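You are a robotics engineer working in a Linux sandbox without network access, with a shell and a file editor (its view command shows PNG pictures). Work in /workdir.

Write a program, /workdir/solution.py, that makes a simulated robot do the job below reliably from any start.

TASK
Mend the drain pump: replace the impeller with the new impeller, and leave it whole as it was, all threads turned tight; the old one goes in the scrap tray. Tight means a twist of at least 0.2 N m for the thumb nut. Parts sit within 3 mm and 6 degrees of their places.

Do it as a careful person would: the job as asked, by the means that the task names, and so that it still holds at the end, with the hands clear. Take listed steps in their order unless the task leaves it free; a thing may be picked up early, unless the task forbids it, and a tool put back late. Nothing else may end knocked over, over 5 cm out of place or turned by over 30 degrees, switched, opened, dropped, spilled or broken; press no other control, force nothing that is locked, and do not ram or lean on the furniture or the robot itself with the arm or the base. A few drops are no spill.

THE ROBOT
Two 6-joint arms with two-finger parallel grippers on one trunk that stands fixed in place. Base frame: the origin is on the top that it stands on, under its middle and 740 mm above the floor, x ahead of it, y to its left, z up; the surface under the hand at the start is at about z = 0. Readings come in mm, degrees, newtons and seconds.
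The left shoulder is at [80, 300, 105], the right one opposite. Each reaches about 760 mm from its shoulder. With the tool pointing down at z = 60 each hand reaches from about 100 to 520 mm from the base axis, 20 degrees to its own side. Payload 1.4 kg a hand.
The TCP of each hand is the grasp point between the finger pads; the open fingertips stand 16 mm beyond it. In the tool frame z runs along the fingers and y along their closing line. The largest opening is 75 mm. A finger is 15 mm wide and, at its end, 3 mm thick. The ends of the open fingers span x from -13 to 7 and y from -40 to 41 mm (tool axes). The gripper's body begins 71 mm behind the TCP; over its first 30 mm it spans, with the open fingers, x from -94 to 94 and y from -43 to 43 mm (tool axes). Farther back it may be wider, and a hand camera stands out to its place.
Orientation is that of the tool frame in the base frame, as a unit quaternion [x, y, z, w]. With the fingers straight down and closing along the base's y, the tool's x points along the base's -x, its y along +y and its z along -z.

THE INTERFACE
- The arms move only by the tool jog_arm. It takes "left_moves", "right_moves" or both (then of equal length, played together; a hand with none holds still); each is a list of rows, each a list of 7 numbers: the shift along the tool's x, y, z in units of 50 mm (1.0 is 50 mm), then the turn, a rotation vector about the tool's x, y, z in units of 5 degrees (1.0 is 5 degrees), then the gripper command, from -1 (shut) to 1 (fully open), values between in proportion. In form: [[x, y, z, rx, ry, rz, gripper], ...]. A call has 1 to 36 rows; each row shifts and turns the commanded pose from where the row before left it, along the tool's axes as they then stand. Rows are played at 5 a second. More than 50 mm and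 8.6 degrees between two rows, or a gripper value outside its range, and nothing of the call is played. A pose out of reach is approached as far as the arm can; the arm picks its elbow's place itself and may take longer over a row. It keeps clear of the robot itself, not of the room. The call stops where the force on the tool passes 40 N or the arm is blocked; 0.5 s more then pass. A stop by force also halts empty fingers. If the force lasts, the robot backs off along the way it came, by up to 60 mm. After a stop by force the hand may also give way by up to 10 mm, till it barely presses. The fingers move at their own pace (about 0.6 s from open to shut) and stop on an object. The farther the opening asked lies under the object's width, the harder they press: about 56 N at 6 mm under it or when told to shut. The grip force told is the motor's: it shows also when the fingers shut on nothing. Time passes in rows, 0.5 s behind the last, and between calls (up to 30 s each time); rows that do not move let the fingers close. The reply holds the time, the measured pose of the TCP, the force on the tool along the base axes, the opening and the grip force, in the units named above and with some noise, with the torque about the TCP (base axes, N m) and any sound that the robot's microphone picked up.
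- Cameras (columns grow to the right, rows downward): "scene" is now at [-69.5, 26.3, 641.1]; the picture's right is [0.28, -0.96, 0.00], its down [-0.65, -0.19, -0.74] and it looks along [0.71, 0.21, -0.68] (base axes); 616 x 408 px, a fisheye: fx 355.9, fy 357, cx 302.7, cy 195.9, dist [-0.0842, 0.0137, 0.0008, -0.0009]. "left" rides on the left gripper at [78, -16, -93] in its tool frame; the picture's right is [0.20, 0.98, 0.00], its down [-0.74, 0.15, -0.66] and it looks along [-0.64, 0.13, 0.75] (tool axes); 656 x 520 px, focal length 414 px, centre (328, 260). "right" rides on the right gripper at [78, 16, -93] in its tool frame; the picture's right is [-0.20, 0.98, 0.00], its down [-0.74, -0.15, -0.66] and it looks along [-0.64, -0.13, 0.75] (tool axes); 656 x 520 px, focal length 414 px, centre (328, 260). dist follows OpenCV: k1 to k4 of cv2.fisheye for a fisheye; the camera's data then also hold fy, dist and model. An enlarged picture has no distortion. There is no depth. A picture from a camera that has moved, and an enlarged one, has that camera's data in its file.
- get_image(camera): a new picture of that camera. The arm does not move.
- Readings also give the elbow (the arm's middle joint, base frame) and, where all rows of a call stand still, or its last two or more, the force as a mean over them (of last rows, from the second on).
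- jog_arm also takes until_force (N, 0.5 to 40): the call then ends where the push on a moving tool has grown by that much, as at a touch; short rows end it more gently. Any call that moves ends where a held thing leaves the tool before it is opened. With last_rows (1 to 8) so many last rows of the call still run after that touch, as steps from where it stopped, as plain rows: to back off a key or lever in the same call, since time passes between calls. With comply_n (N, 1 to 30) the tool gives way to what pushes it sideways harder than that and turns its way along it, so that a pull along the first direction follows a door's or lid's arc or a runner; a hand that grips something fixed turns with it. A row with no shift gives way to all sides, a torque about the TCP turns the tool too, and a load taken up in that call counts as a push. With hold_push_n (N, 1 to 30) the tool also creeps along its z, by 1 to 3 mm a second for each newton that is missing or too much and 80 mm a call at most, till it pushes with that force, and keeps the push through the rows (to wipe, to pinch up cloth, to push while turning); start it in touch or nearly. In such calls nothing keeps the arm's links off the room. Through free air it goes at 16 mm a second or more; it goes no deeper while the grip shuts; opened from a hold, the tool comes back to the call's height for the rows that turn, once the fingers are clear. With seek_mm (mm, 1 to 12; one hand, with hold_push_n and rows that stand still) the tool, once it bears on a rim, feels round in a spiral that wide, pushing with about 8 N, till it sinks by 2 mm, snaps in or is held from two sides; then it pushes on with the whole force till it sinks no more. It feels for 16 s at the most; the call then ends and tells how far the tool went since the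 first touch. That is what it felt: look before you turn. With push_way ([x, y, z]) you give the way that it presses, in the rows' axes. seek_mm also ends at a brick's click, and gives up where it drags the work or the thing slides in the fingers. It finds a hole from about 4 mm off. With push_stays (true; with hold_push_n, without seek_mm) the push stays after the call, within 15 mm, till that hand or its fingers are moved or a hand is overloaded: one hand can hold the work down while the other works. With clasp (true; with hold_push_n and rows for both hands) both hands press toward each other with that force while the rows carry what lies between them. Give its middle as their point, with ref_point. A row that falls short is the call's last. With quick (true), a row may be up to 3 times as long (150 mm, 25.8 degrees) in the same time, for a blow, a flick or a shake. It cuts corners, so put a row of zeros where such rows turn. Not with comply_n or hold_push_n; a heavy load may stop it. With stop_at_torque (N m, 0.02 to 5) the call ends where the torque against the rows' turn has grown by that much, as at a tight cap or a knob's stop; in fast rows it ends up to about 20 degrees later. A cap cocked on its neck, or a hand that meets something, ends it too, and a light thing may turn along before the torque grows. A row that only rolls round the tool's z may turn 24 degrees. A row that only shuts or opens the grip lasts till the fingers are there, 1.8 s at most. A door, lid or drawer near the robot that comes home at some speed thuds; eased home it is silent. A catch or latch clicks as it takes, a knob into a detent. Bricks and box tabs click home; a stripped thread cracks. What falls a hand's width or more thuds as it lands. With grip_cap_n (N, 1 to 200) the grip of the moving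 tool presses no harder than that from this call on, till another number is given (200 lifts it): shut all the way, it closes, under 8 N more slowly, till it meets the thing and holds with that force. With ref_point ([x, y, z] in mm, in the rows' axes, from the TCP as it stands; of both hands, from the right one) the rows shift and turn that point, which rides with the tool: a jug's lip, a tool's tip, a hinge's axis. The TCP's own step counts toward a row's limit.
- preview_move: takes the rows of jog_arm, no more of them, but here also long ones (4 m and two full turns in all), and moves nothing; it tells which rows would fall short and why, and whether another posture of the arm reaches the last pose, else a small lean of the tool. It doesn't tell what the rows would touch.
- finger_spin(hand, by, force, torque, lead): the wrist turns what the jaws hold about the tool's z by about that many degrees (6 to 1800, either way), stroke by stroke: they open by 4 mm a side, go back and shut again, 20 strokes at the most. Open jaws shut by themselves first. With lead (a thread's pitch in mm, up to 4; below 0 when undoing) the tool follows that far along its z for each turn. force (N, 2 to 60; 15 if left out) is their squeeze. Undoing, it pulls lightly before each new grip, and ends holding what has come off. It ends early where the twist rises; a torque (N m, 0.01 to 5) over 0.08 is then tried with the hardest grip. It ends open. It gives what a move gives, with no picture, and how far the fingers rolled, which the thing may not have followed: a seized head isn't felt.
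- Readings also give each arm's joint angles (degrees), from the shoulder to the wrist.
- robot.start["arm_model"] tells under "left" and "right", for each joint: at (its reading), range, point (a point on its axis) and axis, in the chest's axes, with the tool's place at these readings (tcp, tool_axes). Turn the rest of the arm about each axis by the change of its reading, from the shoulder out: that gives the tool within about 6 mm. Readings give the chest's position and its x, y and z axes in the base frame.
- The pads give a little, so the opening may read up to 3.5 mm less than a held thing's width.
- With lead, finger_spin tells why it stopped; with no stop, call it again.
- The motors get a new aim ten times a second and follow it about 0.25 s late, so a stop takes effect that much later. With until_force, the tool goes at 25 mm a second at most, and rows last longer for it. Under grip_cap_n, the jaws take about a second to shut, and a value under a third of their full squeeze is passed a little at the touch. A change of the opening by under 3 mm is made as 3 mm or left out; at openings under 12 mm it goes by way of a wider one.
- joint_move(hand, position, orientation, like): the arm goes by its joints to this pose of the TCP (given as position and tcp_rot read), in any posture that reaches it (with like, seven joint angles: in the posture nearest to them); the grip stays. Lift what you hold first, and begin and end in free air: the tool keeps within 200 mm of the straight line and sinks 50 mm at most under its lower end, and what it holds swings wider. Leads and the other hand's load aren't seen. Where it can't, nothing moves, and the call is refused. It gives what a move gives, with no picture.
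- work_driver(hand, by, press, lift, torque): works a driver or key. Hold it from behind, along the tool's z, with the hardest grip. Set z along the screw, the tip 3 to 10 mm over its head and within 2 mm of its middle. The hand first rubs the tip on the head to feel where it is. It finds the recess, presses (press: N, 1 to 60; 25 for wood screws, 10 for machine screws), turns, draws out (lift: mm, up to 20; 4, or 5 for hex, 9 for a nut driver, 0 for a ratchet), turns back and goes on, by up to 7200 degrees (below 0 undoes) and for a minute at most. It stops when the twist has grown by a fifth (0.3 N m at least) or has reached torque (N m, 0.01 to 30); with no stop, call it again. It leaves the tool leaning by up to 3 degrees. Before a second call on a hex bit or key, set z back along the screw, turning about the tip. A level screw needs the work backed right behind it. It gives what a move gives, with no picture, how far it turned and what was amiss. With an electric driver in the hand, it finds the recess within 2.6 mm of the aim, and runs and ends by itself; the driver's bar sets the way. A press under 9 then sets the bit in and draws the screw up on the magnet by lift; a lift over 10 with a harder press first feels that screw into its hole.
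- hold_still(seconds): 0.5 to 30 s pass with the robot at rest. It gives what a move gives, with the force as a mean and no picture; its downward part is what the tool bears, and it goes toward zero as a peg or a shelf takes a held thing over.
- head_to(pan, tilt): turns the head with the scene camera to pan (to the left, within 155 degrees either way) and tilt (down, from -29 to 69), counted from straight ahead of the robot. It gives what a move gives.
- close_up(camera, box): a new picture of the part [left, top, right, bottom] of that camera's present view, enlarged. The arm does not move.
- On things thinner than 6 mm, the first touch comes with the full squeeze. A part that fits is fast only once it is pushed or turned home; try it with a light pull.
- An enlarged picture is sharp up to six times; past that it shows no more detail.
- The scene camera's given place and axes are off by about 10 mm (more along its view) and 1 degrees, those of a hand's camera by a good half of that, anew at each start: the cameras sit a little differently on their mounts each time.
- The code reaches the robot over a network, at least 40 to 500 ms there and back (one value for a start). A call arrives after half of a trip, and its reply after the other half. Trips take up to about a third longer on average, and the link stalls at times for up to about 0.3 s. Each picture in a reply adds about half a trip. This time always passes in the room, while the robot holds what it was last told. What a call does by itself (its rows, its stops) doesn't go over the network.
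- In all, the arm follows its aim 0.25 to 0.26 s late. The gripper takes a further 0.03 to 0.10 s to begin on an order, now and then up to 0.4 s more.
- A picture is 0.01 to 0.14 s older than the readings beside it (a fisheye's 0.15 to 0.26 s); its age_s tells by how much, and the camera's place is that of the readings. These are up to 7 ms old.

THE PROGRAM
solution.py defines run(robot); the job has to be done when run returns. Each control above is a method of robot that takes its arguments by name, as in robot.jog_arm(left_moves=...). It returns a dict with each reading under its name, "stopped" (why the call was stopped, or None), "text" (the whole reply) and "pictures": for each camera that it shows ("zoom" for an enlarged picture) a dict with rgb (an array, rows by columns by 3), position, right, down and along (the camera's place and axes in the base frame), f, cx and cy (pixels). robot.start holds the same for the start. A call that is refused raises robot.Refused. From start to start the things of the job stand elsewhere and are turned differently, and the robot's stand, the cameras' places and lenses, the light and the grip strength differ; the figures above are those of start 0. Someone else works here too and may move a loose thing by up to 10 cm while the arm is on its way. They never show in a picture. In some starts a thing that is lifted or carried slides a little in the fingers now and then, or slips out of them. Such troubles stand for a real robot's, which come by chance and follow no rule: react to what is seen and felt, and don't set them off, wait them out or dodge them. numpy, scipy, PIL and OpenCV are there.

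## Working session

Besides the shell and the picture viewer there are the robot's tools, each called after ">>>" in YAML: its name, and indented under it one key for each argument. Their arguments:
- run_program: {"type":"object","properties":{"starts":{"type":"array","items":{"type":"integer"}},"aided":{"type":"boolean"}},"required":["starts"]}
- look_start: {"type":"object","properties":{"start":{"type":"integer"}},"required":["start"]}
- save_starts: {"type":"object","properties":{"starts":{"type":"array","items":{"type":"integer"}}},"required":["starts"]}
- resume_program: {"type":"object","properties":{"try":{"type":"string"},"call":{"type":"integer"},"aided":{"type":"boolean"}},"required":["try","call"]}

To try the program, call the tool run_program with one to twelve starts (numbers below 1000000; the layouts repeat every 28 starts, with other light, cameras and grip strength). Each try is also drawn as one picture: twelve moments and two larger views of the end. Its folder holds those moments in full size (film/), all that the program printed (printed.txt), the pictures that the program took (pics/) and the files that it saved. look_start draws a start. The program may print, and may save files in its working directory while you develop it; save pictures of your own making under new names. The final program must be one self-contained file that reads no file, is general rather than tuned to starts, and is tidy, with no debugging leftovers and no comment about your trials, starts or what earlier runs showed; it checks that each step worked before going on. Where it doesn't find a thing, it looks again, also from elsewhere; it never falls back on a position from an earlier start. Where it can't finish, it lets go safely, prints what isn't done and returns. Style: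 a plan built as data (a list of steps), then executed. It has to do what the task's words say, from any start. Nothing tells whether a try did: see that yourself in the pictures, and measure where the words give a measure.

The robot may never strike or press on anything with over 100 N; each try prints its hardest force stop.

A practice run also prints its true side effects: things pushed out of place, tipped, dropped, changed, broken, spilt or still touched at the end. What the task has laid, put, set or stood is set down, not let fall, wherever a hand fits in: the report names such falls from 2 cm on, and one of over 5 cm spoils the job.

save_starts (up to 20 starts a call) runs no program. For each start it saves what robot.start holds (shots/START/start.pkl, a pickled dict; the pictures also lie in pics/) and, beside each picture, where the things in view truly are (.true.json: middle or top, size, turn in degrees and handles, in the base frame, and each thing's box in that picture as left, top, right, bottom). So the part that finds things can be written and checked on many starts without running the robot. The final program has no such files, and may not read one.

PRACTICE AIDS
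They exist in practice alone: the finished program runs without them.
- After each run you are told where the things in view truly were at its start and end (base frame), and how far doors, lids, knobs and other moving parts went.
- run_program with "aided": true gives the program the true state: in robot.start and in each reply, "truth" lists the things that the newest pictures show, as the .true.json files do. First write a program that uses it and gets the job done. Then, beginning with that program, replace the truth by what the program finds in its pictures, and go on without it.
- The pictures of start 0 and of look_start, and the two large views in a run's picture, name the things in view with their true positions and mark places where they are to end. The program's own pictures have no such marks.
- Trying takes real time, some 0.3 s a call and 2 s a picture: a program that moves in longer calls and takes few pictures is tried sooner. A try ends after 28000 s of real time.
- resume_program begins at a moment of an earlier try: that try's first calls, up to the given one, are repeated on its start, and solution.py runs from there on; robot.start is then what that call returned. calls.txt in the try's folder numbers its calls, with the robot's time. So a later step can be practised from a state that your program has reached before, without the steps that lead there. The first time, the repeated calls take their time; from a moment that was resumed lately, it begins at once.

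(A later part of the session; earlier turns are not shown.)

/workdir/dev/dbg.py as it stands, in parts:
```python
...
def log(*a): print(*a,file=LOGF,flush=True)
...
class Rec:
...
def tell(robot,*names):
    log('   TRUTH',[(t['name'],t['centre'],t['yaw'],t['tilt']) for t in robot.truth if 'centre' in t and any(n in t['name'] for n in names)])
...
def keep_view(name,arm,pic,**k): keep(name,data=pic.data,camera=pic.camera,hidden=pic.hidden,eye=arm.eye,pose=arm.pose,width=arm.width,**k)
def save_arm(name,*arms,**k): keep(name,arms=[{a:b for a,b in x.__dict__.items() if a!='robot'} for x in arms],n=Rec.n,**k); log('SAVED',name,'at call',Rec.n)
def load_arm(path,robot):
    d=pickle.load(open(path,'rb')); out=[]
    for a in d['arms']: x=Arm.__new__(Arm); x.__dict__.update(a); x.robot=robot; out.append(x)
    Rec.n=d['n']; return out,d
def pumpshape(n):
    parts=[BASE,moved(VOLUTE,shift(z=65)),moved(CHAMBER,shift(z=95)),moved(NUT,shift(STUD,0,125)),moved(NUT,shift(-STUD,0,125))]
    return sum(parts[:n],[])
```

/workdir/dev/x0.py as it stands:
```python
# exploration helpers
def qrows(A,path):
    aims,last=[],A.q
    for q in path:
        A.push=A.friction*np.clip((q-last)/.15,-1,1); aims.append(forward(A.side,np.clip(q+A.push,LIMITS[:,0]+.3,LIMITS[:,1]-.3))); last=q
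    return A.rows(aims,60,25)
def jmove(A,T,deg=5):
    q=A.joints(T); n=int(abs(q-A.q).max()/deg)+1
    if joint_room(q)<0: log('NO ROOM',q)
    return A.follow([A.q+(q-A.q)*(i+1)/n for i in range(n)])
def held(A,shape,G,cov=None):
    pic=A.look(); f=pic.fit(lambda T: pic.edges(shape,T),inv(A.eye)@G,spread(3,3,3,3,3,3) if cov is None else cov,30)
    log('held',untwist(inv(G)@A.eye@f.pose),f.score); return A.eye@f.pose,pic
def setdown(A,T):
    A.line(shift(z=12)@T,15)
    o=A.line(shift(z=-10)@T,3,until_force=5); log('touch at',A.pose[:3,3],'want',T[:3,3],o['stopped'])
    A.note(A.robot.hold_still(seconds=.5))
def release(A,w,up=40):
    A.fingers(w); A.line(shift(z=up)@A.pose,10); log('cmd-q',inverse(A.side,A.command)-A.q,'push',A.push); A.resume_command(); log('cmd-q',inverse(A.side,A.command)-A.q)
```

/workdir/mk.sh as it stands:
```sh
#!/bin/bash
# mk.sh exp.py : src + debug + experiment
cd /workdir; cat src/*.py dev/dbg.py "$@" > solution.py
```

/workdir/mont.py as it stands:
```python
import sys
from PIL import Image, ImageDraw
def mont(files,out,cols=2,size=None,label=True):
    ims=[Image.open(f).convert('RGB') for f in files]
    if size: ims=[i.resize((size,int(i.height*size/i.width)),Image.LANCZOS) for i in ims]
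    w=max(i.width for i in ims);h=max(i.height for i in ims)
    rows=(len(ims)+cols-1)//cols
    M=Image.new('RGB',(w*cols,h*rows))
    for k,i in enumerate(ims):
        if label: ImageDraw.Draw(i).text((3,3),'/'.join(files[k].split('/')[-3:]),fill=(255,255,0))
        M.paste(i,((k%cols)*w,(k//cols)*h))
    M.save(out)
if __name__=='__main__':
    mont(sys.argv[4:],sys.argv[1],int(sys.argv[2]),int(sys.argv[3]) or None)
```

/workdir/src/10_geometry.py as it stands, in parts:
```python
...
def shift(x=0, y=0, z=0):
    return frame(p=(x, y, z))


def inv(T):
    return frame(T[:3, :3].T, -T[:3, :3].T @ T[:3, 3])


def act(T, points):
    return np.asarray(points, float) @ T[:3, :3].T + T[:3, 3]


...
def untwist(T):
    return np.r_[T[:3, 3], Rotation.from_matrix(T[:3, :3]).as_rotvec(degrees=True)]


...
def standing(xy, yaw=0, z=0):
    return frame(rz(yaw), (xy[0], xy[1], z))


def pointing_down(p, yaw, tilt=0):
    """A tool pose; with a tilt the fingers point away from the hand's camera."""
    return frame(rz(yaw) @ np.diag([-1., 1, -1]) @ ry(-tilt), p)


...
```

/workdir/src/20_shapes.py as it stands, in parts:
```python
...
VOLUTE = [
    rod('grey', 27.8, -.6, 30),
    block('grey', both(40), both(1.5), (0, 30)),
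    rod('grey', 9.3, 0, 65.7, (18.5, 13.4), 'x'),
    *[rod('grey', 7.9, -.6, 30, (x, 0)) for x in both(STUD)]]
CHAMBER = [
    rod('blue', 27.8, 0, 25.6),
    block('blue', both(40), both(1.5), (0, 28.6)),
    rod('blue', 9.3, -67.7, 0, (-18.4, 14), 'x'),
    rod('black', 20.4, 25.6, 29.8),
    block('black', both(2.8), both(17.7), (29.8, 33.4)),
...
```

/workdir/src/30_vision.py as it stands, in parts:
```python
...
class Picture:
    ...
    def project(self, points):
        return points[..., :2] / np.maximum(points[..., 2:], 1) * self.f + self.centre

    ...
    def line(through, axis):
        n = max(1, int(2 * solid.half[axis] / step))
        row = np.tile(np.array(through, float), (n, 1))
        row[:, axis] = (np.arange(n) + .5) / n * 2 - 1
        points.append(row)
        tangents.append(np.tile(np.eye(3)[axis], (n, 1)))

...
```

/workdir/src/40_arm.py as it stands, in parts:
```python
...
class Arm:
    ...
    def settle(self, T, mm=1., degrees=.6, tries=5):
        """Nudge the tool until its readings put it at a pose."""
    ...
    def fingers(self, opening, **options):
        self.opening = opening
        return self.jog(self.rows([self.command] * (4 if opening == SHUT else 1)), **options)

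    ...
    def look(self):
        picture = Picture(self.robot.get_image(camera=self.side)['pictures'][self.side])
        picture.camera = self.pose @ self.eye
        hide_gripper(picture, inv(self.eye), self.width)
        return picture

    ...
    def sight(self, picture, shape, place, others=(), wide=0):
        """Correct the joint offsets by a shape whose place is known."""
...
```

```bash
cd /workdir; cat runs/011_start0/log.txt | cut -c1-260
```

```text
#129 get_image {'camera': 'left'}
   fit 129.1 held score 1.00 n 61 moved [-4.33  0.99  0.41 -1.08 -0.62  0.  ] sd [0.7  0.73 0.95 1.49 1.48 0.01] 0.2s
held [-4.33  0.99  0.41 -1.08 -0.62  0.  ] 1.0
#130 t253.8 jog_ar l n4 [250.1, 90.9, 177.6] F [-4.4, 2.3, -4.4] [-0.04, -0.1, -0.05] w 25.1 15.9 
#131 get_image {'camera': 'left'}
   fit 131.1 held score 1.00 n 61 moved [-0.12  0.09 -0.14  0.    0.23 -0.  ] sd [0.65 0.7  0.9  1.49 1.44 0.01] 0.2s
held [-0.12  0.09 -0.14  0.    0.23 -0.  ] 1.0
   TRUTH [('thumb nut', [249.0, 96.0, 167.0], -62.0, 1), ('thumb nut', [250.0, 4.0, 132.0], -90.0, 0)]
#132 t257.7 jog_ar l n13 [229.8, 201.6, 150.1] F [2.7, -3.3, 2.9] [0.1, 0.04, 0.09] w 25.1 16.4 
#133 t259.5 jog_ar l n5 [229.6, 200.0, 60.9] F [-0.3, 0.6, 2.9] [0.07, 0.12, -0.01] w 25.1 16.5 
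#134 t260.8 jog_ar l n3 [228.1, 200.3, 33.7] F [0.7, 0.3, 1.9] [0.05, 0.06, 0.01] w 25.1 16.0 
#135 t263.4 jog_ar l n9 [227.7, 200.6, 16.6] F [-0.5, 0.1, -0.4] [0.01, 0.0, -0.01] w 25.1 16.5 {'until_force': 5} stopped in row 9 (left hand): the force on the tool changed by as much as was asked; the commanded pose now lies on the row's line, as far along 
touch at [227.25 209.33  19.08] want [228.97 208.86  20.17] stopped in row 9 (left hand): the force on the tool changed by as much as was asked; the commanded pose now lies on the row's line, as far along as the tool got
#136 hold_still {'seconds': 0.5}
#137 t265.9 jog_ar l n1 [227.6, 199.1, 16.6] F [0.1, 0.3, 0.5] [0.05, -0.08, -0.02] w 45.0 0.1 
#138 t267.4 jog_ar l n4 [227.1, 199.8, 54.0] F [-1.8, 0.7, -3.5] [-0.02, -0.07, -0.04] w 45.1 0.0 
cmd-q [ 0.19 -0.91 -0.59  0.77  0.08 -0.03] push [ 0.   -0.4  -0.4   0.65  0.    0.  ]
#139 t268.4 joint_ l n0 [227.6, 199.2, 53.3] F [-0.2, 0.6, 2.4] [-0.01, 0.01, -0.03] w 45.1 0.1 
cmd-q [-0.12 -0.11 -0.05  0.27 -0.04 -0.01]
#140 get_image {'camera': 'left'}
   TRUTH [('thumb nut', [228.0, 206.0, 8.0], -112.0, 0), ('thumb nut', [250.0, 4.0, 132.0], -90.0, 0)]
#141 t270.9 jog_ar l n7 [229.4, 172.3, 176.6] F [0.7, 0.6, -3.4] [-0.01, -0.1, 0.08] w 45.1 0.0 
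#142 t272.7 jog_ar l n5 [243.8, 30.7, 180.6] F [-1.8, 3.1, -1.7] [0.12, 0.05, 0.04] w 45.1 0.0 
#143 get_image {'camera': 'left'}
   fit 143.1 sight score 0.85 n 348 moved [ 0.31  2.96 -0.41  0.26 -0.2   0.32] sd [0.34 0.2  0.3  0.1  0.13 0.15] 0.9s
#144 t277.2 jog_ar l n12 [246.3, -2.7, 165.7] F [-3.6, 8.2, -6.0] [-0.14, -0.02, 0.02] w 38.1 0.1 
#145 get_image {'camera': 'left'}
   fit 145.1 sight score 0.79 n 362 moved [-1.7  -3.22 -0.68 -0.65  0.04  0.01] sd [0.25 0.35 0.25 0.16 0.12 0.17] 0.2s
#146 t279.2 jog_ar l n3 [245.1, -2.0, 141.4] F [4.1, -8.2, 3.7] [0.18, 0.06, 0.02] w 38.1 0.0 
#147 get_image {'camera': 'left'}
   fit 147.1 sight score 0.75 n 470 moved [ 2.35  1.62  0.91  0.19 -0.48  0.17] sd [0.19 0.29 0.17 0.13 0.1  0.15] 0.2s
#148 t280.8 jog_ar l n1 [247.3, -3.8, 143.2] F [1.4, -2.5, 0.1] [0.06, 0.0, 0.0] w 38.1 0.0 
#149 t281.8 jog_ar l n1 [245.4, -3.2, 143.0] F [1.3, -1.5, 0.6] [-0.01, -0.03, 0.02] w 38.1 0.1 
[(-170, array([  60.,   17.,   80.,   84.,   79., -108.])), (-150, array([ 60.,  17.,  80.,  81.,  79., -88.])), (-100, array([ 59.,  17.,  80.,  73.,  82., -38.])), (-60, array([58., 17., 79., 71., 88., -0.])), (0, array([56., 17., 80., 75., 97., 57.])), (30,
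#150 t288.0 jog_ar l n26 [249.6, -2.2, 143.8] F [3.1, -6.0, 3.5] [0.2, -0.06, -0.1] w 24.9 43.4 {'quick': True}
at [250.64   7.54 142.82]
#151 t291.1 jog_ar l n11 [247.0, -2.9, 143.3] F [4.0, -5.0, 2.9] [-0.04, -0.11, 0.08] w 37.9 0.1 {'quick': True}
#152 get_image {'camera': 'left'}
   fit 152.1 sight score 0.70 n 483 moved [-0.7  -2.18  0.47  0.34  0.2  -0.12] sd [0.21 0.35 0.2  0.17 0.11 0.19] 0.2s
   TRUTH [('thumb nut', [228.0, 206.0, 8.0], -112.0, 0), ('thumb nut', [250.0, 4.0, 133.0], 99.0, 0)]
#153 t295.2 jog_ar l n11 [258.3, 3.6, 143.1] F [2.1, 2.1, -1.0] [-0.17, -0.07, -0.1] w 21.4 0.4 {'quick': True} stopped in row 11 (left hand): the held thing left the tool; the commanded pose is now the measured one
at [262.01  13.94 142.08]
#154 t298.4 jog_ar l n11 [243.1, -1.7, 143.5] F [1.9, -4.0, 1.5] [0.02, -0.04, 0.08] w 38.5 0.0 {'quick': True}
#155 t301.8 jog_ar l n11 [249.0, -2.6, 143.8] F [-0.2, -0.5, 0.1] [0.12, -0.1, -0.1] w 24.8 20.2 {'quick': True}
at [252.9    7.54 142.65]
#156 t305.0 jog_ar l n11 [241.1, -2.2, 143.8] F [-1.0, 2.1, -1.7] [-0.07, -0.07, 0.08] w 37.6 0.1 {'quick': True}
#157 t308.2 jog_ar l n11 [250.3, -1.5, 144.4] F [4.3, -4.0, 2.3] [0.08, -0.06, -0.11] w 25.1 20.1 {'quick': True}
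at [254.14   8.67 143.27]
#158 t311.4 jog_ar l n11 [242.5, -2.6, 144.3] F [-0.7, 0.9, -0.9] [-0.08, -0.16, 0.09] w 37.9 0.0 {'quick': True}
#159 get_image {'camera': 'left'}
   fit 159.1 sight score 0.69 n 429 moved [-0.71  0.52 -0.4  -0.03  0.17 -0.02] sd [0.24 0.39 0.21 0.19 0.12 0.19] 0.2s
   TRUTH [('thumb nut', [228.0, 206.0, 8.0], -112.0, 0), ('thumb nut', [250.0, 4.0, 134.0], -87.0, 0)]
#160 t315.4 jog_ar l n11 [250.6, -0.9, 145.0] F [-1.6, 2.7, -0.5] [0.09, -0.1, 0.01] w 25.1 22.0 {'quick': True}
at [253.92   8.88 144.48]
#161 t318.6 jog_ar l n11 [243.1, -2.8, 144.1] F [3.0, -3.8, 1.2] [-0.05, -0.08, 0.08] w 38.1 0.2 {'quick': True}
#162 t321.7 jog_ar l n11 [249.5, -1.7, 144.3] F [0.1, 1.2, 0.2] [0.12, -0.01, -0.13] w 24.8 17.1 {'quick': True}
at [252.85   8.06 143.78]
#163 t324.7 jog_ar l n11 [242.4, -2.1, 144.8] F [2.9, -4.5, 2.4] [-0.03, -0.03, 0.09] w 37.6 0.1 {'quick': True}
#164 t328.1 jog_ar l n11 [248.9, -2.2, 145.0] F [-0.2, 1.2, 0.0] [0.12, -0.06, -0.12] w 25.1 20.6 {'quick': True}
at [252.28   7.55 144.45]
#165 t331.6 jog_ar l n11 [242.6, -3.4, 145.6] F [0.5, 0.6, -1.0] [-0.06, -0.09, 0.08] w 37.9 0.1 {'quick': True}
#166 get_image {'camera': 'left'}
   fit 166.1 sight score 0.67 n 427 moved [ 0.97 -0.4  -0.07 -0.03 -0.08 -0.25] sd [0.24 0.41 0.22 0.19 0.12 0.19] 0.2s
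   TRUTH [('thumb nut', [228.0, 206.0, 8.0], -112.0, 0), ('thumb nut', [250.0, 4.0, 136.0], 122.0, 0)]
#167 t335.6 jog_ar l n11 [249.2, -2.6, 146.4] F [2.6, -1.2, 2.6] [0.14, -0.07, -0.1] w 25.2 21.5 {'quick': True}
at [253.2    7.78 145.84]
#168 t338.9 jog_ar l n11 [243.4, -4.5, 145.3] F [4.0, -6.9, 3.4] [-0.04, -0.04, 0.07] w 38.2 0.1 {'quick': True}
#169 t341.8 jog_ar l n11 [249.8, -1.8, 145.7] F [3.5, -3.5, 1.4] [0.01, 0.08, -0.12] w 24.6 21.0 {'quick': True}
at [253.79   8.59 145.18]
#170 t342.8 jog_ar l n1 [249.1, -1.0, 146.2] F [-0.3, 1.4, -6.6] [-0.17, -0.16, -0.11] w 24.6 21.2 
pull 0.5591718144703464
#171 t346.2 jog_ar l n12 [242.8, -4.2, 145.2] F [2.5, -3.9, 1.7] [-0.02, -0.1, 0.11] w 37.6 0.1 {'quick': True}
#172 t349.4 jog_ar l n11 [249.7, -1.8, 145.6] F [3.7, -4.7, 3.7] [0.09, -0.06, -0.09] w 25.1 21.2 {'quick': True}
at [253.68   8.57 145.06]
#173 t350.3 jog_ar l n1 [249.3, -1.4, 145.8] F [-2.8, 6.5, -9.4] [-0.15, -0.19, -0.02] w 25.1 20.9 
pull 0.2884267046684954
#174 t353.6 jog_ar l n12 [241.2, -2.6, 146.7] F [1.7, -4.4, 1.2] [0.05, -0.07, 0.12] w 37.9 0.1 {'quick': True}
#175 get_image {'camera': 'left'}
   fit 175.1 sight score 0.70 n 410 moved [ 0.36  0.56  0.14  0.03 -0.19  0.23] sd [0.24 0.4  0.23 0.19 0.12 0.19] 0.2s
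   TRUTH [('thumb nut', [228.0, 206.0, 8.0], -112.0, 0), ('thumb nut', [250.0, 4.0, 138.0], -28.0, 0)]
#176 t357.8 jog_ar l n11 [250.2, -1.1, 147.0] F [2.9, -2.8, 1.6] [0.09, -0.03, -0.13] w 25.2 21.6 {'quick': True}
at [253.38   9.28 146.16]
#177 t358.7 jog_ar l n1 [250.1, -0.3, 147.6] F [-3.9, 6.8, -10.4] [-0.17, -0.15, -0.05] w 25.2 21.7 
pull 0.6682227413261614
#178 t362.1 jog_ar l n12 [243.4, -4.5, 147.9] F [2.7, -3.3, 1.4] [-0.02, -0.11, 0.07] w 38.2 0.0 {'quick': True}
#179 t365.3 jog_ar l n11 [249.9, -2.5, 148.3] F [2.9, -5.2, 3.6] [-0.05, -0.12, -0.07] w 24.8 16.8 {'quick': True}
at [253.1    7.87 147.37]
#180 t366.8 jog_ar l n1 [248.9, -1.2, 155.5] F [0.0, 1.8, -1.5] [-0.01, -0.06, -0.07] w 24.8 16.9 
pull 7.205585414248162
#181 t368.3 jog_ar l n4 [256.7, -11.2, 177.7] F [-3.9, 4.7, -5.0] [-0.07, -0.05, 0.06] w 24.8 16.7 
#182 get_image {'camera': 'left'}
   fit 182.1 held score 0.98 n 60 moved [-4.62  1.49  2.88  0.   -0.6  -0.  ] sd [0.9  0.8  0.87 1.3  1.22 0.01] 0.2s
held [-4.62  1.49  2.88  0.   -0.6  -0.  ] 0.9803921568627451
   TRUTH [('thumb nut', [228.0, 206.0, 8.0], -112.0, 0), ('thumb nut', [257.0, -6.0, 168.0], -6.0, 4)]
#183 t372.2 jog_ar l n10 [247.6, 48.7, 183.2] F [0.6, -1.7, 0.6] [0.04, -0.03, 0.06] w 24.8 17.0 
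#184 t374.3 jog_ar l n7 [292.4, 210.3, 147.7] F [4.4, -3.4, 3.4] [0.1, 0.11, 0.12] w 24.8 16.6 
#185 t376.1 jog_ar l n5 [291.5, 210.3, 59.9] F [1.4, -0.8, 3.2] [0.06, 0.14, 0.01] w 24.8 16.9 
#186 t377.5 jog_ar l n3 [291.7, 209.1, 29.9] F [4.8, -1.1, 2.6] [0.04, 0.05, -0.01] w 24.8 16.9 
#187 t379.6 jog_ar l n9 [292.2, 209.7, 18.9] F [-0.5, 0.6, 0.4] [0.05, -0.04, 0.01] w 24.8 16.8 {'until_force': 5} stopped in row 7 (left hand): the force on the tool changed by as much as was asked; the commanded pose now lies on the row's line, as far along 
touch at [291.1  219.3   20.24] want [290.1  219.98  17.38] stopped in row 7 (left hand): the force on the tool changed by as much as was asked; the commanded pose now lies on the row's line, as far along as the tool got
#188 hold_still {'seconds': 0.5}
#189 t382.0 jog_ar l n1 [292.2, 204.4, 19.9] F [0.8, -0.5, 1.4] [0.04, 0.0, -0.02] w 44.5 0.1 
#190 t383.5 jog_ar l n4 [290.1, 204.1, 58.3] F [1.8, -0.5, -2.6] [-0.03, -0.08, 0.02] w 44.7 0.0 
cmd-q [-0.18 -0.54 -0.52  0.33  0.08  0.04] push [ 0.   -0.4  -0.4   0.65  0.    0.  ]
#191 t384.5 joint_ l n0 [290.2, 204.3, 58.0] F [-0.1, -1.2, -0.8] [0.02, -0.01, 0.04] w 44.7 0.0 
cmd-q [ 0.09 -0.12  0.04 -0.03  0.05 -0.03]
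#192 get_image {'camera': 'left'}
   TRUTH [('thumb nut', [228.0, 206.0, 8.0], -112.0, 0), ('thumb nut', [289.0, 213.0, 8.0], -46.0, 0)]
#193 t387.6 jog_ar l n10 [247.5, 172.8, 177.9] F [1.1, 0.4, -2.3] [0.0, -0.04, 0.07] w 44.7 0.1 
#194 t389.3 jog_ar l n4 [243.2, 61.6, 182.3] F [-3.2, 2.4, -2.3] [-0.05, -0.12, 0.11] w 74.7 0.0 
#195 get_image {'camera': 'left'}
   fit 195.1 sight score 0.79 n 427 moved [-0.82  1.97 -0.33  0.24  0.4   0.24] sd [0.37 0.15 0.3  0.09 0.15 0.13] 1.0s
SAVED nuts at call 195
```

```bash
cd /workdir
python mont.py /tmp/m.png 3 560 runs/011_start0/fit0129_1.jpg runs/011_start0/fit0147_1.jpg runs/011_start0/fit0152_1.jpg runs/011_start0/fit0182_1.jpg runs/011_start0/fit0195_1.jpg $(ls runs/011_start0/pics/*left.png | tail -2 | head -1)
```

```text
(no output)
```

View /tmp/m.png

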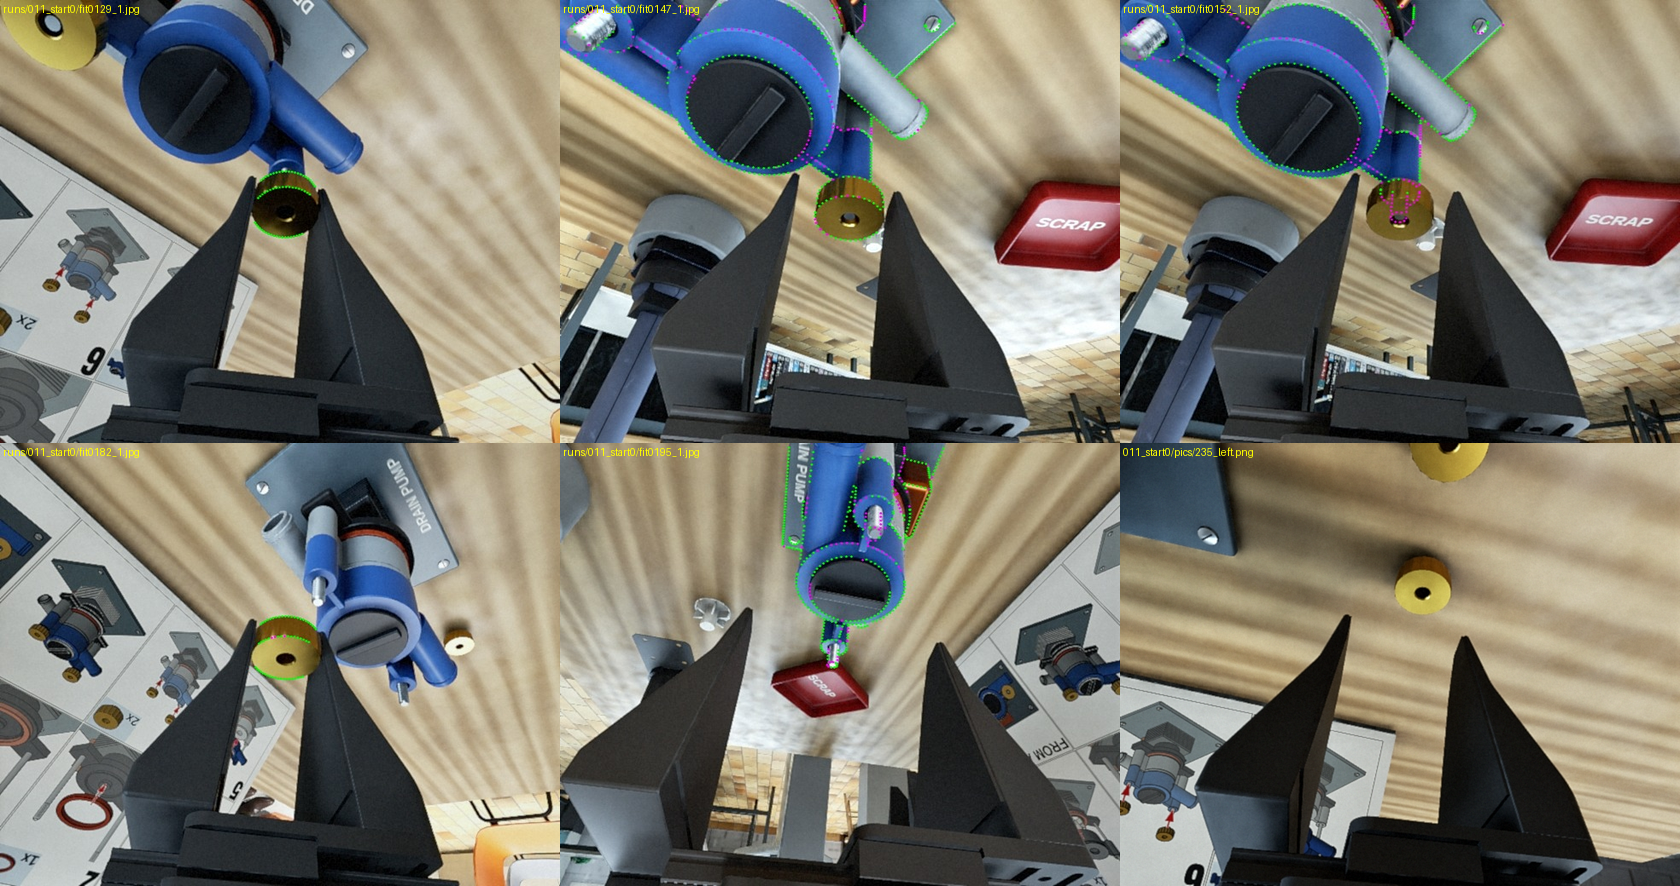

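```bash
cd /workdir && cat >> dev/x0.py <<'EOF'
def pinch(p,yaw,tilt=0,at=(-4,0,8)): return pointing_down(p,yaw,tilt)@shift(*-np.array(at,float))
def zoom(r,side,pic,pt,half=70):
    u,v=pic.project(act(inv(pic.camera),pt)); r.close_up(camera=side,box=[int(u-half),int(v-half),int(u+half),int(v+half)])
EOF
cat > dev/e9.py <<'EOF'
def run(robot):
    r=Rec(robot); (A,),d=load_arm('/workdir/runs/011_start0/nuts.pkl',r); W=standing((250,50),-90)
    for n,shape,z0,zp,spot in ((3,CHAMBER,95,108,(330,330)),(2,VOLUTE,65,78,(330,450))):
        S=pumpshape(n); T=pinch((250,50,zp),-90,15); A.opening=75
        A.line(shift(z=40)@T,12); A.sight(A.look(),S,W,wide=30); A.line(T,8); A.sight(A.look(),S,W); A.settle(T,1.5,1,2); pic=A.look(); A.sight(pic,S,W); keep_view(f'g{n}',A,pic)
        log('miss',untwist(inv(T)@A.pose))
        A.fingers(45); tell(r,'lint','volute'); G=inv(A.pose)@W@shift(z=z0); G,pic=held(A,shape,G); keep_view(f'h{n}',A,pic,G=G)
        P=A.pose; up=146-z0
        for k in (1,2,3):
            A.line(shift(z=up*k/3)@P,5); G,pic=held(A,shape,G); tell(r,'lint','volute','seal')
        keep_view(f'u{n}',A,pic,G=G)
        A.line(shift(0,110,up+10)@P,25); jmove(A,standing(spot,-90,100)@inv(G)); jmove(A,standing(spot,-90,40)@inv(G)); G,pic=held(A,shape,G)
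        setdown(A,standing(spot,-90)@inv(G)); release(A,75,60); pic=A.look(); keep_view(f'p{n}',A,pic); tell(r,'lint','volute')
        jmove(A,pointing_down((250,220,190),-90,15)); jmove(A,pointing_down((250,70,185),-90,15)); pic=A.look(); A.sight(pic,pumpshape(n-1),W,wide=50); keep_view(f'v{n-1}',A,pic)
        zoom(r,'left',pic,(250,50,z0),80); zoom(r,'left',pic,(250,96,138),60)
        save_arm(f'n{n-1}',A)
    for k,(yaw,z) in enumerate(((-90,125),(-45,160),(0,160),(0,115))):
        A.opening=50; A.line(pinch((250,50,z),yaw,15),15); pic=A.look(); A.sight(pic,pumpshape(1),W,wide=30); keep_view(f'i{k}',A,pic); zoom(r,'left',pic,(250,50,75),80)
    log(r.truth); save_arm('open',A)
EOF
./mk.sh dev/x0.py dev/e9.py
```

```text
(no output)
```

>>> resume_program:
  try: "runs/011_start0"
  call: 195
  aided: true

```text
start 0: the program ran to its end; ended at 481 s after 73 calls; force stops 0; side effects: none; picture: runs/012_start0/film.png
truly, at the start (base frame, mm): pump volute middle [250.0, 44.0, 80.0], turned -90.0 degrees; lint chamber middle [250.0, 57.0, 112.0], turned -90.0 degrees; new impeller middle [130.0, -131.0, 12.0], turned -48.0 degrees; thumb nut middle [250.0, 96.0, 132.0], turned -90.0 degrees; thumb nut middle [250.0, 4.0, 132.0], turned -90.0 degrees; scrap top [269.0, -249.0, 4.0], turned -51.0 degrees; scrap tray middle [269.0, -249.0, 11.0], turned -51.0 degrees; pump leaflet middle [521.0, 12.0, 133.0], turned -94.0 degrees
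truly, at the end (base frame, mm): seal ring middle [250.0, 50.0, 63.0], turned -89.0 degrees; pump volute middle [339.0, 437.0, 15.0], turned -90.0 degrees; lint chamber middle [331.0, 330.0, 17.0], turned -88.0 degrees; new impeller middle [130.0, -131.0, 12.0], turned -48.0 degrees; thumb nut middle [228.0, 206.0, 8.0], turned -112.0 degrees; thumb nut middle [289.0, 213.0, 8.0], turned -46.0 degrees; impeller middle [250.0, 50.0, 76.0], turned -90.0 degrees; scrap top [269.0, -249.0, 4.0], turned -51.0 degrees; scrap tray middle [269.0, -249.0, 11.0], turned -51.0 degrees; pump leaflet middle [521.0, 12.0, 133.0], turned -94.0 degrees
```

```bash
cd /workdir; cat runs/012_start0/log.txt | cut -c1-230; ls runs/012_start0/pics | grep zoom.png
```

```text
#196 t391.1 jog_ar l n3 [245.6, 45.2, 154.6] F [3.2, -2.5, 3.6] [0.08, 0.12, -0.12] w 74.7 0.1 
#197 get_image {'camera': 'left'}
   fit 197.1 sight score 0.74 n 448 moved [ 0.51  1.32  0.76  0.28 -0.05  0.  ] sd [0.29 0.13 0.22 0.07 0.12 0.11] 1.1s
#198 t394.4 jog_ar l n5 [246.3, 45.5, 115.2] F [1.6, -2.8, 2.7] [0.08, 0.06, 0.05] w 74.7 0.0 
#199 get_image {'camera': 'left'}
   fit 199.1 sight score 0.63 n 585 moved [-1.25  0.75  0.18 -0.02  0.16  0.21] sd [0.23 0.1  0.15 0.06 0.1  0.09] 0.3s
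#200 t396.1 jog_ar l n1 [246.8, 47.7, 113.8] F [2.0, -4.7, 2.0] [-0.02, 0.04, 0.03] w 74.7 0.1 
#201 get_image {'camera': 'left'}
   fit 201.1 sight score 0.64 n 612 moved [-0.36 -0.24  0.   -0.09  0.03 -0.05] sd [0.2  0.09 0.14 0.05 0.08 0.08] 0.3s
miss [0.12 0.22 1.43 0.25 0.03 0.09]
#202 t398.1 jog_ar l n1 [246.9, 48.4, 112.9] F [0.3, -1.9, 0.0] [-0.07, 0.0, -0.01] w 55.0 56.6 
   TRUTH [('pump volute', [250.0, 44.0, 80.0], -90.0, 0), ('lint chamber', [250.0, 57.0, 112.0], -90.0, 0)]
#203 get_image {'camera': 'left'}
   fit 203.1 held score 0.70 n 475 moved [-0.29  0.2   0.72 -0.2   0.31 -0.19] sd [0.21 0.14 0.14 0.3  0.18 0.1 ] 0.3s
held [-0.29  0.2   0.72 -0.2   0.31 -0.19] 0.6955614762879513
#204 t400.4 jog_ar l n4 [246.0, 47.9, 127.9] F [-2.0, 1.8, -4.1] [-0.1, -0.05, -0.02] w 55.0 55.2 
#205 get_image {'camera': 'left'}
   fit 205.1 held score 0.75 n 477 moved [-0.04 -0.06 -0.15 -0.15  0.27 -0.06] sd [0.2  0.14 0.14 0.28 0.17 0.1 ] 0.3s
held [-0.04 -0.06 -0.15 -0.15  0.27 -0.06] 0.7461277455249693
   TRUTH [('seal ring', [249.0, 50.0, 63.0], -90.0, 0), ('pump volute', [249.0, 44.0, 95.0], -90.0, 0), ('lint chamber', [249.0, 57.0, 127.0], -90.0, 0)]
#206 t402.7 jog_ar l n4 [246.6, 48.4, 146.2] F [-3.9, 3.7, -4.5] [-0.09, -0.06, -0.02] w 55.0 55.9 
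#207 get_image {'camera': 'left'}
   fit 207.1 held score 0.74 n 480 moved [-0.03 -0.08  0.05 -0.03 -0.01 -0.08] sd [0.19 0.12 0.13 0.28 0.17 0.09] 0.3s
held [-0.03 -0.08  0.05 -0.03 -0.01 -0.08] 0.7396502170254431
   TRUTH [('seal ring', [249.0, 50.0, 63.0], -90.0, 0), ('pump volute', [249.0, 44.0, 114.0], -90.0, 0), ('lint chamber', [250.0, 57.0, 146.0], -90.0, 0)]
#208 t405.0 jog_ar l n4 [246.6, 48.6, 162.3] F [-2.2, 2.4, -5.9] [-0.09, -0.08, 0.03] w 55.0 56.2 
#209 get_image {'camera': 'left'}
   fit 209.1 held score 0.74 n 478 moved [ 0.09 -0.01 -0.13 -0.11  0.02  0.03] sd [0.2  0.12 0.13 0.26 0.17 0.1 ] 0.4s
held [ 0.09 -0.01 -0.13 -0.11  0.02  0.03] 0.7364756776595124
   TRUTH [('seal ring', [249.0, 50.0, 63.0], -90.0, 0), ('pump volute', [249.0, 44.0, 130.0], -90.0, 0), ('lint chamber', [250.0, 57.0, 162.0], -90.0, 0)]
#210 t407.5 jog_ar l n5 [248.0, 157.5, 170.8] F [3.6, -4.0, 2.3] [-0.06, -0.03, 0.06] w 55.0 56.6 
#211 t410.0 jog_ar l n9 [332.8, 332.1, 114.0] F [0.5, -1.5, 2.0] [0.05, 0.11, 0.07] w 55.0 56.4 
#212 t411.4 jog_ar l n3 [331.6, 331.4, 54.9] F [3.0, 0.4, 3.0] [-0.01, 0.11, -0.01] w 55.0 55.4 
#213 get_image {'camera': 'left'}
   fit 213.1 held score 0.75 n 478 moved [ 0.    0.14 -0.14 -0.01  1.03  0.13] sd [0.2  0.13 0.13 0.26 0.18 0.1 ] 0.3s
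held [ 0.    0.14 -0.14 -0.01  1.03  0.13] 0.7543658911100318
#214 t413.4 jog_ar l n2 [331.3, 330.6, 27.0] F [1.1, -1.1, 2.1] [0.0, 0.1, 0.07] w 55.0 56.3 
#215 t415.1 jog_ar l n7 [331.4, 330.4, 18.5] F [-0.7, -0.2, -0.6] [0.02, 0.09, 0.02] w 55.0 56.1 {'until_force': 5} stopped in row 5 (left hand): the force on the tool changed by as much as was asked; the commanded pose now lies o
touch at [327.64 334.75  18.76] want [329.95 336.61  16.87] stopped in row 5 (left hand): the force on the tool changed by as much as was asked; the commanded pose now lies on the row's line, as far along as the tool got
#216 hold_still {'seconds': 0.5}
#217 t417.5 jog_ar l n1 [332.1, 330.7, 18.9] F [-1.3, -0.1, 0.7] [-0.05, -0.01, 0.04] w 75.0 0.0 
#218 t419.5 jog_ar l n6 [331.2, 330.7, 75.3] F [2.4, 0.2, -1.4] [0.01, -0.13, 0.01] w 75.0 0.1 
cmd-q [-0.01 -0.6  -0.93  1.06 -0.05 -0.04] push [ 0.   -0.4  -0.4   0.65  0.    0.  ]
#219 t420.4 joint_ l n0 [332.0, 329.9, 75.3] F [2.1, 0.8, 0.3] [-0.05, 0.02, 0.0] w 75.0 0.0 
cmd-q [-0.22  0.11 -0.11  0.3  -0.05 -0.1 ]
#220 get_image {'camera': 'left'}
   TRUTH [('pump volute', [250.0, 44.0, 80.0], -90.0, 0), ('lint chamber', [331.0, 330.0, 17.0], -88.0, 0)]
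#221 t423.2 jog_ar l n7 [252.6, 216.0, 189.3] F [-2.9, 0.1, -5.5] [-0.03, -0.12, 0.03] w 75.0 0.2 
#222 t425.2 jog_ar l n6 [248.5, 62.1, 184.4] F [-2.3, 5.4, -4.0] [0.02, 0.11, -0.12] w 75.0 0.1 
#223 get_image {'camera': 'left'}
   fit 223.1 sight score 0.76 n 402 moved [ 0.67 -0.4  -0.96 -0.31 -0.32 -0.08] sd [0.36 0.15 0.42 0.11 0.17 0.13] 0.6s
#224 close_up {'camera': 'left', 'box': [251, 49, 411, 209]}
#225 close_up {'camera': 'left', 'box': [294, 39, 414, 159]}
SAVED n2 at call 225
#226 t428.9 jog_ar l n6 [248.0, 46.7, 125.5] F [0.2, -0.6, 4.2] [0.14, 0.04, 0.02] w 75.0 0.1 
#227 get_image {'camera': 'left'}
   fit 227.1 sight score 0.69 n 574 moved [ 1.86 -0.89  0.18 -0.21 -0.21 -0.22] sd [0.24 0.09 0.21 0.07 0.13 0.09] 0.7s
#228 t432.0 jog_ar l n6 [247.1, 46.6, 87.0] F [1.7, -0.6, 3.7] [0.14, 0.03, -0.06] w 75.0 0.1 
#229 get_image {'camera': 'left'}
   fit 229.1 sight score 0.65 n 664 moved [ 0.98 -0.17  0.11  0.12  0.08 -0.03] sd [0.19 0.07 0.14 0.05 0.12 0.08] 0.2s
#230 t433.5 jog_ar l n1 [247.1, 45.6, 83.4] F [0.4, 0.4, 2.6] [0.11, 0.02, -0.03] w 75.0 0.1 
#231 t434.4 jog_ar l n1 [246.6, 46.3, 83.8] F [0.6, 0.4, -1.7] [-0.09, -0.07, -0.06] w 75.0 0.0 
#232 get_image {'camera': 'left'}
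   fit 232.1 sight score 0.68 n 673 moved [ 0.21 -0.61  0.21 -0.11  0.01 -0.01] sd [0.16 0.06 0.12 0.05 0.1  0.08] 0.2s
miss [ 0.52  0.83  0.81  0.07  0.19 -0.1 ]
#233 t436.6 jog_ar l n1 [246.0, 46.0, 86.7] F [0.8, 0.1, 0.1] [-0.02, 0.03, -0.02] w 55.0 55.9 
   TRUTH [('pump volute', [250.0, 43.0, 83.0], -90.0, 0), ('lint chamber', [331.0, 330.0, 17.0], -88.0, 0)]
#234 get_image {'camera': 'left'}
   fit 234.1 held score 0.68 n 318 moved [-0.14  0.54  2.99  1.01  0.31 -0.35] sd [0.29 0.15 0.22 0.38 0.19 0.16] 0.2s
held [-0.14  0.54  2.99  1.01  0.31 -0.35] 0.6813833604509734
#235 t439.2 jog_ar l n6 [245.6, 47.0, 108.7] F [0.8, 0.3, -2.7] [-0.09, -0.06, 0.02] w 55.0 55.6 
#236 get_image {'camera': 'left'}
   fit 236.1 held score 0.73 n 317 moved [ 0.55 -0.05 -0.42 -0.74 -0.57 -0.03] sd [0.32 0.15 0.24 0.36 0.23 0.15] 0.3s
held [ 0.55 -0.05 -0.42 -0.74 -0.57 -0.03] 0.7278663951247075
   TRUTH [('seal ring', [250.0, 50.0, 63.0], -89.0, 0), ('pump volute', [249.0, 44.0, 104.0], -90.0, 1), ('lint chamber', [331.0, 330.0, 17.0], -88.0, 0)]
#237 t442.1 jog_ar l n7 [245.8, 47.1, 136.8] F [-1.9, 2.6, -6.1] [-0.09, -0.03, -0.02] w 55.0 55.6 
#238 get_image {'camera': 'left'}
   fit 238.1 held score 0.67 n 317 moved [-0.18 -0.14  0.11  0.09  0.45 -0.13] sd [0.3  0.14 0.21 0.33 0.22 0.15] 0.2s
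held [-0.18 -0.14  0.11  0.09  0.45 -0.13] 0.6685895274127441
   TRUTH [('seal ring', [250.0, 50.0, 63.0], -89.0, 0), ('pump volute', [249.0, 44.0, 133.0], -90.0, 1), ('lint chamber', [331.0, 330.0, 17.0], -88.0, 0)]
#239 t444.8 jog_ar l n7 [246.2, 47.1, 166.4] F [-2.6, 2.9, -3.4] [-0.04, -0.07, 0.01] w 55.0 56.4 
#240 get_image {'camera': 'left'}
   fit 240.1 held score 0.65 n 318 moved [ 0.34  0.11 -0.42 -0.17 -0.37  0.27] sd [0.31 0.14 0.22 0.32 0.21 0.15] 0.3s
held [ 0.34  0.11 -0.42 -0.17 -0.37  0.27] 0.6467478623594709
   TRUTH [('seal ring', [250.0, 50.0, 63.0], -89.0, 0), ('pump volute', [249.0, 44.0, 162.0], -90.0, 0), ('lint chamber', [331.0, 330.0, 17.0], -88.0, 0)]
#241 t447.2 jog_ar l n5 [249.7, 156.3, 176.4] F [0.7, -3.1, 2.4] [0.01, -0.11, 0.06] w 55.0 55.6 
NO ROOM [ -29.08   10.04   93.89   81.23   76.38 -118.04]
#242 t450.7 jog_ar l n14 [333.6, 452.6, 119.0] F [-3.5, -3.7, -3.2] [0.09, -0.04, 0.08] w 55.0 56.2 
NO ROOM [ -29.08   11.54  105.82   67.8    76.38 -118.04]
#243 t452.1 jog_ar l n3 [339.2, 452.9, 60.1] F [0.8, 0.6, 2.4] [0.01, 0.12, 0.0] w 55.0 56.2 
#244 get_image {'camera': 'left'}
   fit 244.1 held score 0.65 n 317 moved [ 0.05 -0.06  0.01 -0.05  0.07 -0.25] sd [0.31 0.14 0.23 0.32 0.23 0.15] 0.2s
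held [ 0.05 -0.06  0.01 -0.05  0.07 -0.25] 0.6479811051848977
#245 t453.9 jog_ar l n2 [338.2, 453.5, 32.4] F [3.3, 2.0, 2.7] [0.0, 0.2, 0.02] w 55.0 55.9 
#246 t456.2 jog_ar l n8 [337.1, 451.9, 18.9] F [-0.7, -1.0, -0.1] [-0.01, 0.0, 0.01] w 55.0 55.7 {'until_force': 5} stopped in row 8 (left hand): the force on the tool changed by as much as was asked; the commanded pose now lies o
touch at [329.68 455.6   19.34] want [329.82 456.5   19.41] stopped in row 8 (left hand): the force on the tool changed by as much as was asked; the commanded pose now lies on the row's line, as far along as the tool got
#247 hold_still {'seconds': 0.5}
#248 t458.7 jog_ar l n1 [337.0, 452.5, 19.1] F [-0.9, -0.8, 0.8] [0.0, 0.0, 0.02] w 75.0 0.0 
#249 t460.6 jog_ar l n6 [335.8, 451.9, 74.5] F [0.5, -0.7, -3.3] [0.09, -0.08, 0.06] w 75.0 0.2 
cmd-q [-0.04 -1.02 -0.66  0.65 -0.1   0.06] push [ 0.   -0.4  -0.4   0.65  0.    0.  ]
#250 t461.6 joint_ l n0 [336.3, 452.0, 74.0] F [-0.1, 0.0, 0.4] [0.0, 0.02, 0.01] w 75.0 0.0 
cmd-q [ 0.01  0.01 -0.12  0.26  0.08 -0.  ]
#251 get_image {'camera': 'left'}
   TRUTH [('pump volute', [339.0, 437.0, 15.0], -90.0, 0), ('lint chamber', [331.0, 330.0, 17.0], -88.0, 0)]
#252 t464.9 jog_ar l n11 [249.5, 208.9, 190.3] F [2.9, 1.2, 0.7] [-0.02, -0.07, -0.05] w 75.0 0.0 
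#253 t466.9 jog_ar l n6 [247.3, 59.5, 182.4] F [-2.2, 4.9, -3.2] [0.04, 0.05, -0.08] w 75.0 0.0 
#254 get_image {'camera': 'left'}
   fit 254.1 sight score 0.83 n 403 moved [-3.07  1.35 -0.54  0.23  0.31  0.21] sd [0.35 0.14 0.47 0.11 0.17 0.12] 0.4s
#255 close_up {'camera': 'left', 'box': [259, 9, 419, 169]}
#256 close_up {'camera': 'left', 'box': [298, 36, 418, 156]}
SAVED n1 at call 256
#257 t470.0 jog_ar l n4 [247.4, 45.0, 133.8] F [1.0, 0.8, 1.7] [0.08, 0.06, -0.06] w 49.9 0.0 
#258 get_image {'camera': 'left'}
   fit 258.1 sight score 0.78 n 500 moved [ 1.73 -0.76  0.08 -0.14 -0.18 -0.32] sd [0.26 0.1  0.28 0.07 0.14 0.09] 0.5s
#259 close_up {'camera': 'left', 'box': [255, 64, 415, 224]}
#260 t473.5 jog_ar l n8 [241.9, 43.8, 163.0] F [-1.1, 2.9, -3.7] [-0.11, -0.04, -0.11] w 49.9 0.0 
#261 get_image {'camera': 'left'}
   fit 261.1 sight score 0.78 n 395 moved [-2.98  2.22 -0.22  0.27  0.38  0.39] sd [0.16 0.21 0.34 0.12 0.08 0.13] 0.4s
#262 close_up {'camera': 'left', 'box': [268, 28, 428, 188]}
#263 t477.1 jog_ar l n8 [244.3, 41.2, 165.1] F [-2.7, 6.3, -4.5] [-0.16, 0.02, -0.1] w 49.9 0.0 
#264 get_image {'camera': 'left'}
   fit 264.1 sight score 0.80 n 393 moved [-3.02 -0.92  0.17 -0.17  0.56 -0.3 ] sd [0.13 0.26 0.31 0.14 0.08 0.18] 0.4s
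#265 close_up {'camera': 'left', 'box': [265, 20, 425, 180]}
#266 t479.7 jog_ar l n3 [244.2, 40.7, 119.7] F [1.8, -3.0, 2.7] [0.06, 0.13, 0.05] w 49.9 0.2 
#267 get_image {'camera': 'left'}
   fit 267.1 sight score 0.68 n 521 moved [ 0.51  0.26  0.64  0.07 -0.01 -0.05] sd [0.08 0.23 0.18 0.16 0.07 0.15] 0.5s
#268 close_up {'camera': 'left', 'box': [259, 92, 419, 252]}
[{'name': 'seal ring', 'centre': [250.0, 50.0, 63.0], 'size': [58.0, 58.0, 5.0], 'yaw': -89.0, 'tilt': 0, 'foot_top_z': [60.0, 65.0]}, {'name': 'pump volute', 'centre': [339.0, 437.0, 15.0], 'size': [120.0, 56.0, 30.0], 'yaw': -90
SAVED open at call 268
270_zoom.png
272_zoom.png
303_zoom.png
304_zoom.png
307_zoom.png
310_zoom.png
314_zoom.png
317_zoom.png
```

```bash
cd /workdir && P=runs/012_start0; python mont.py /tmp/m.png 3 600 $P/fit0203_1.jpg $P/fit0209_1.jpg $P/pics/270_zoom.png $P/pics/272_zoom.png $P/pics/303_zoom.png $P/pics/307_zoom.png $P/pics/317_zoom.png $P/fit0240_1.jpg $P/fit0267_1.jpg
```

```text
(no output)
```

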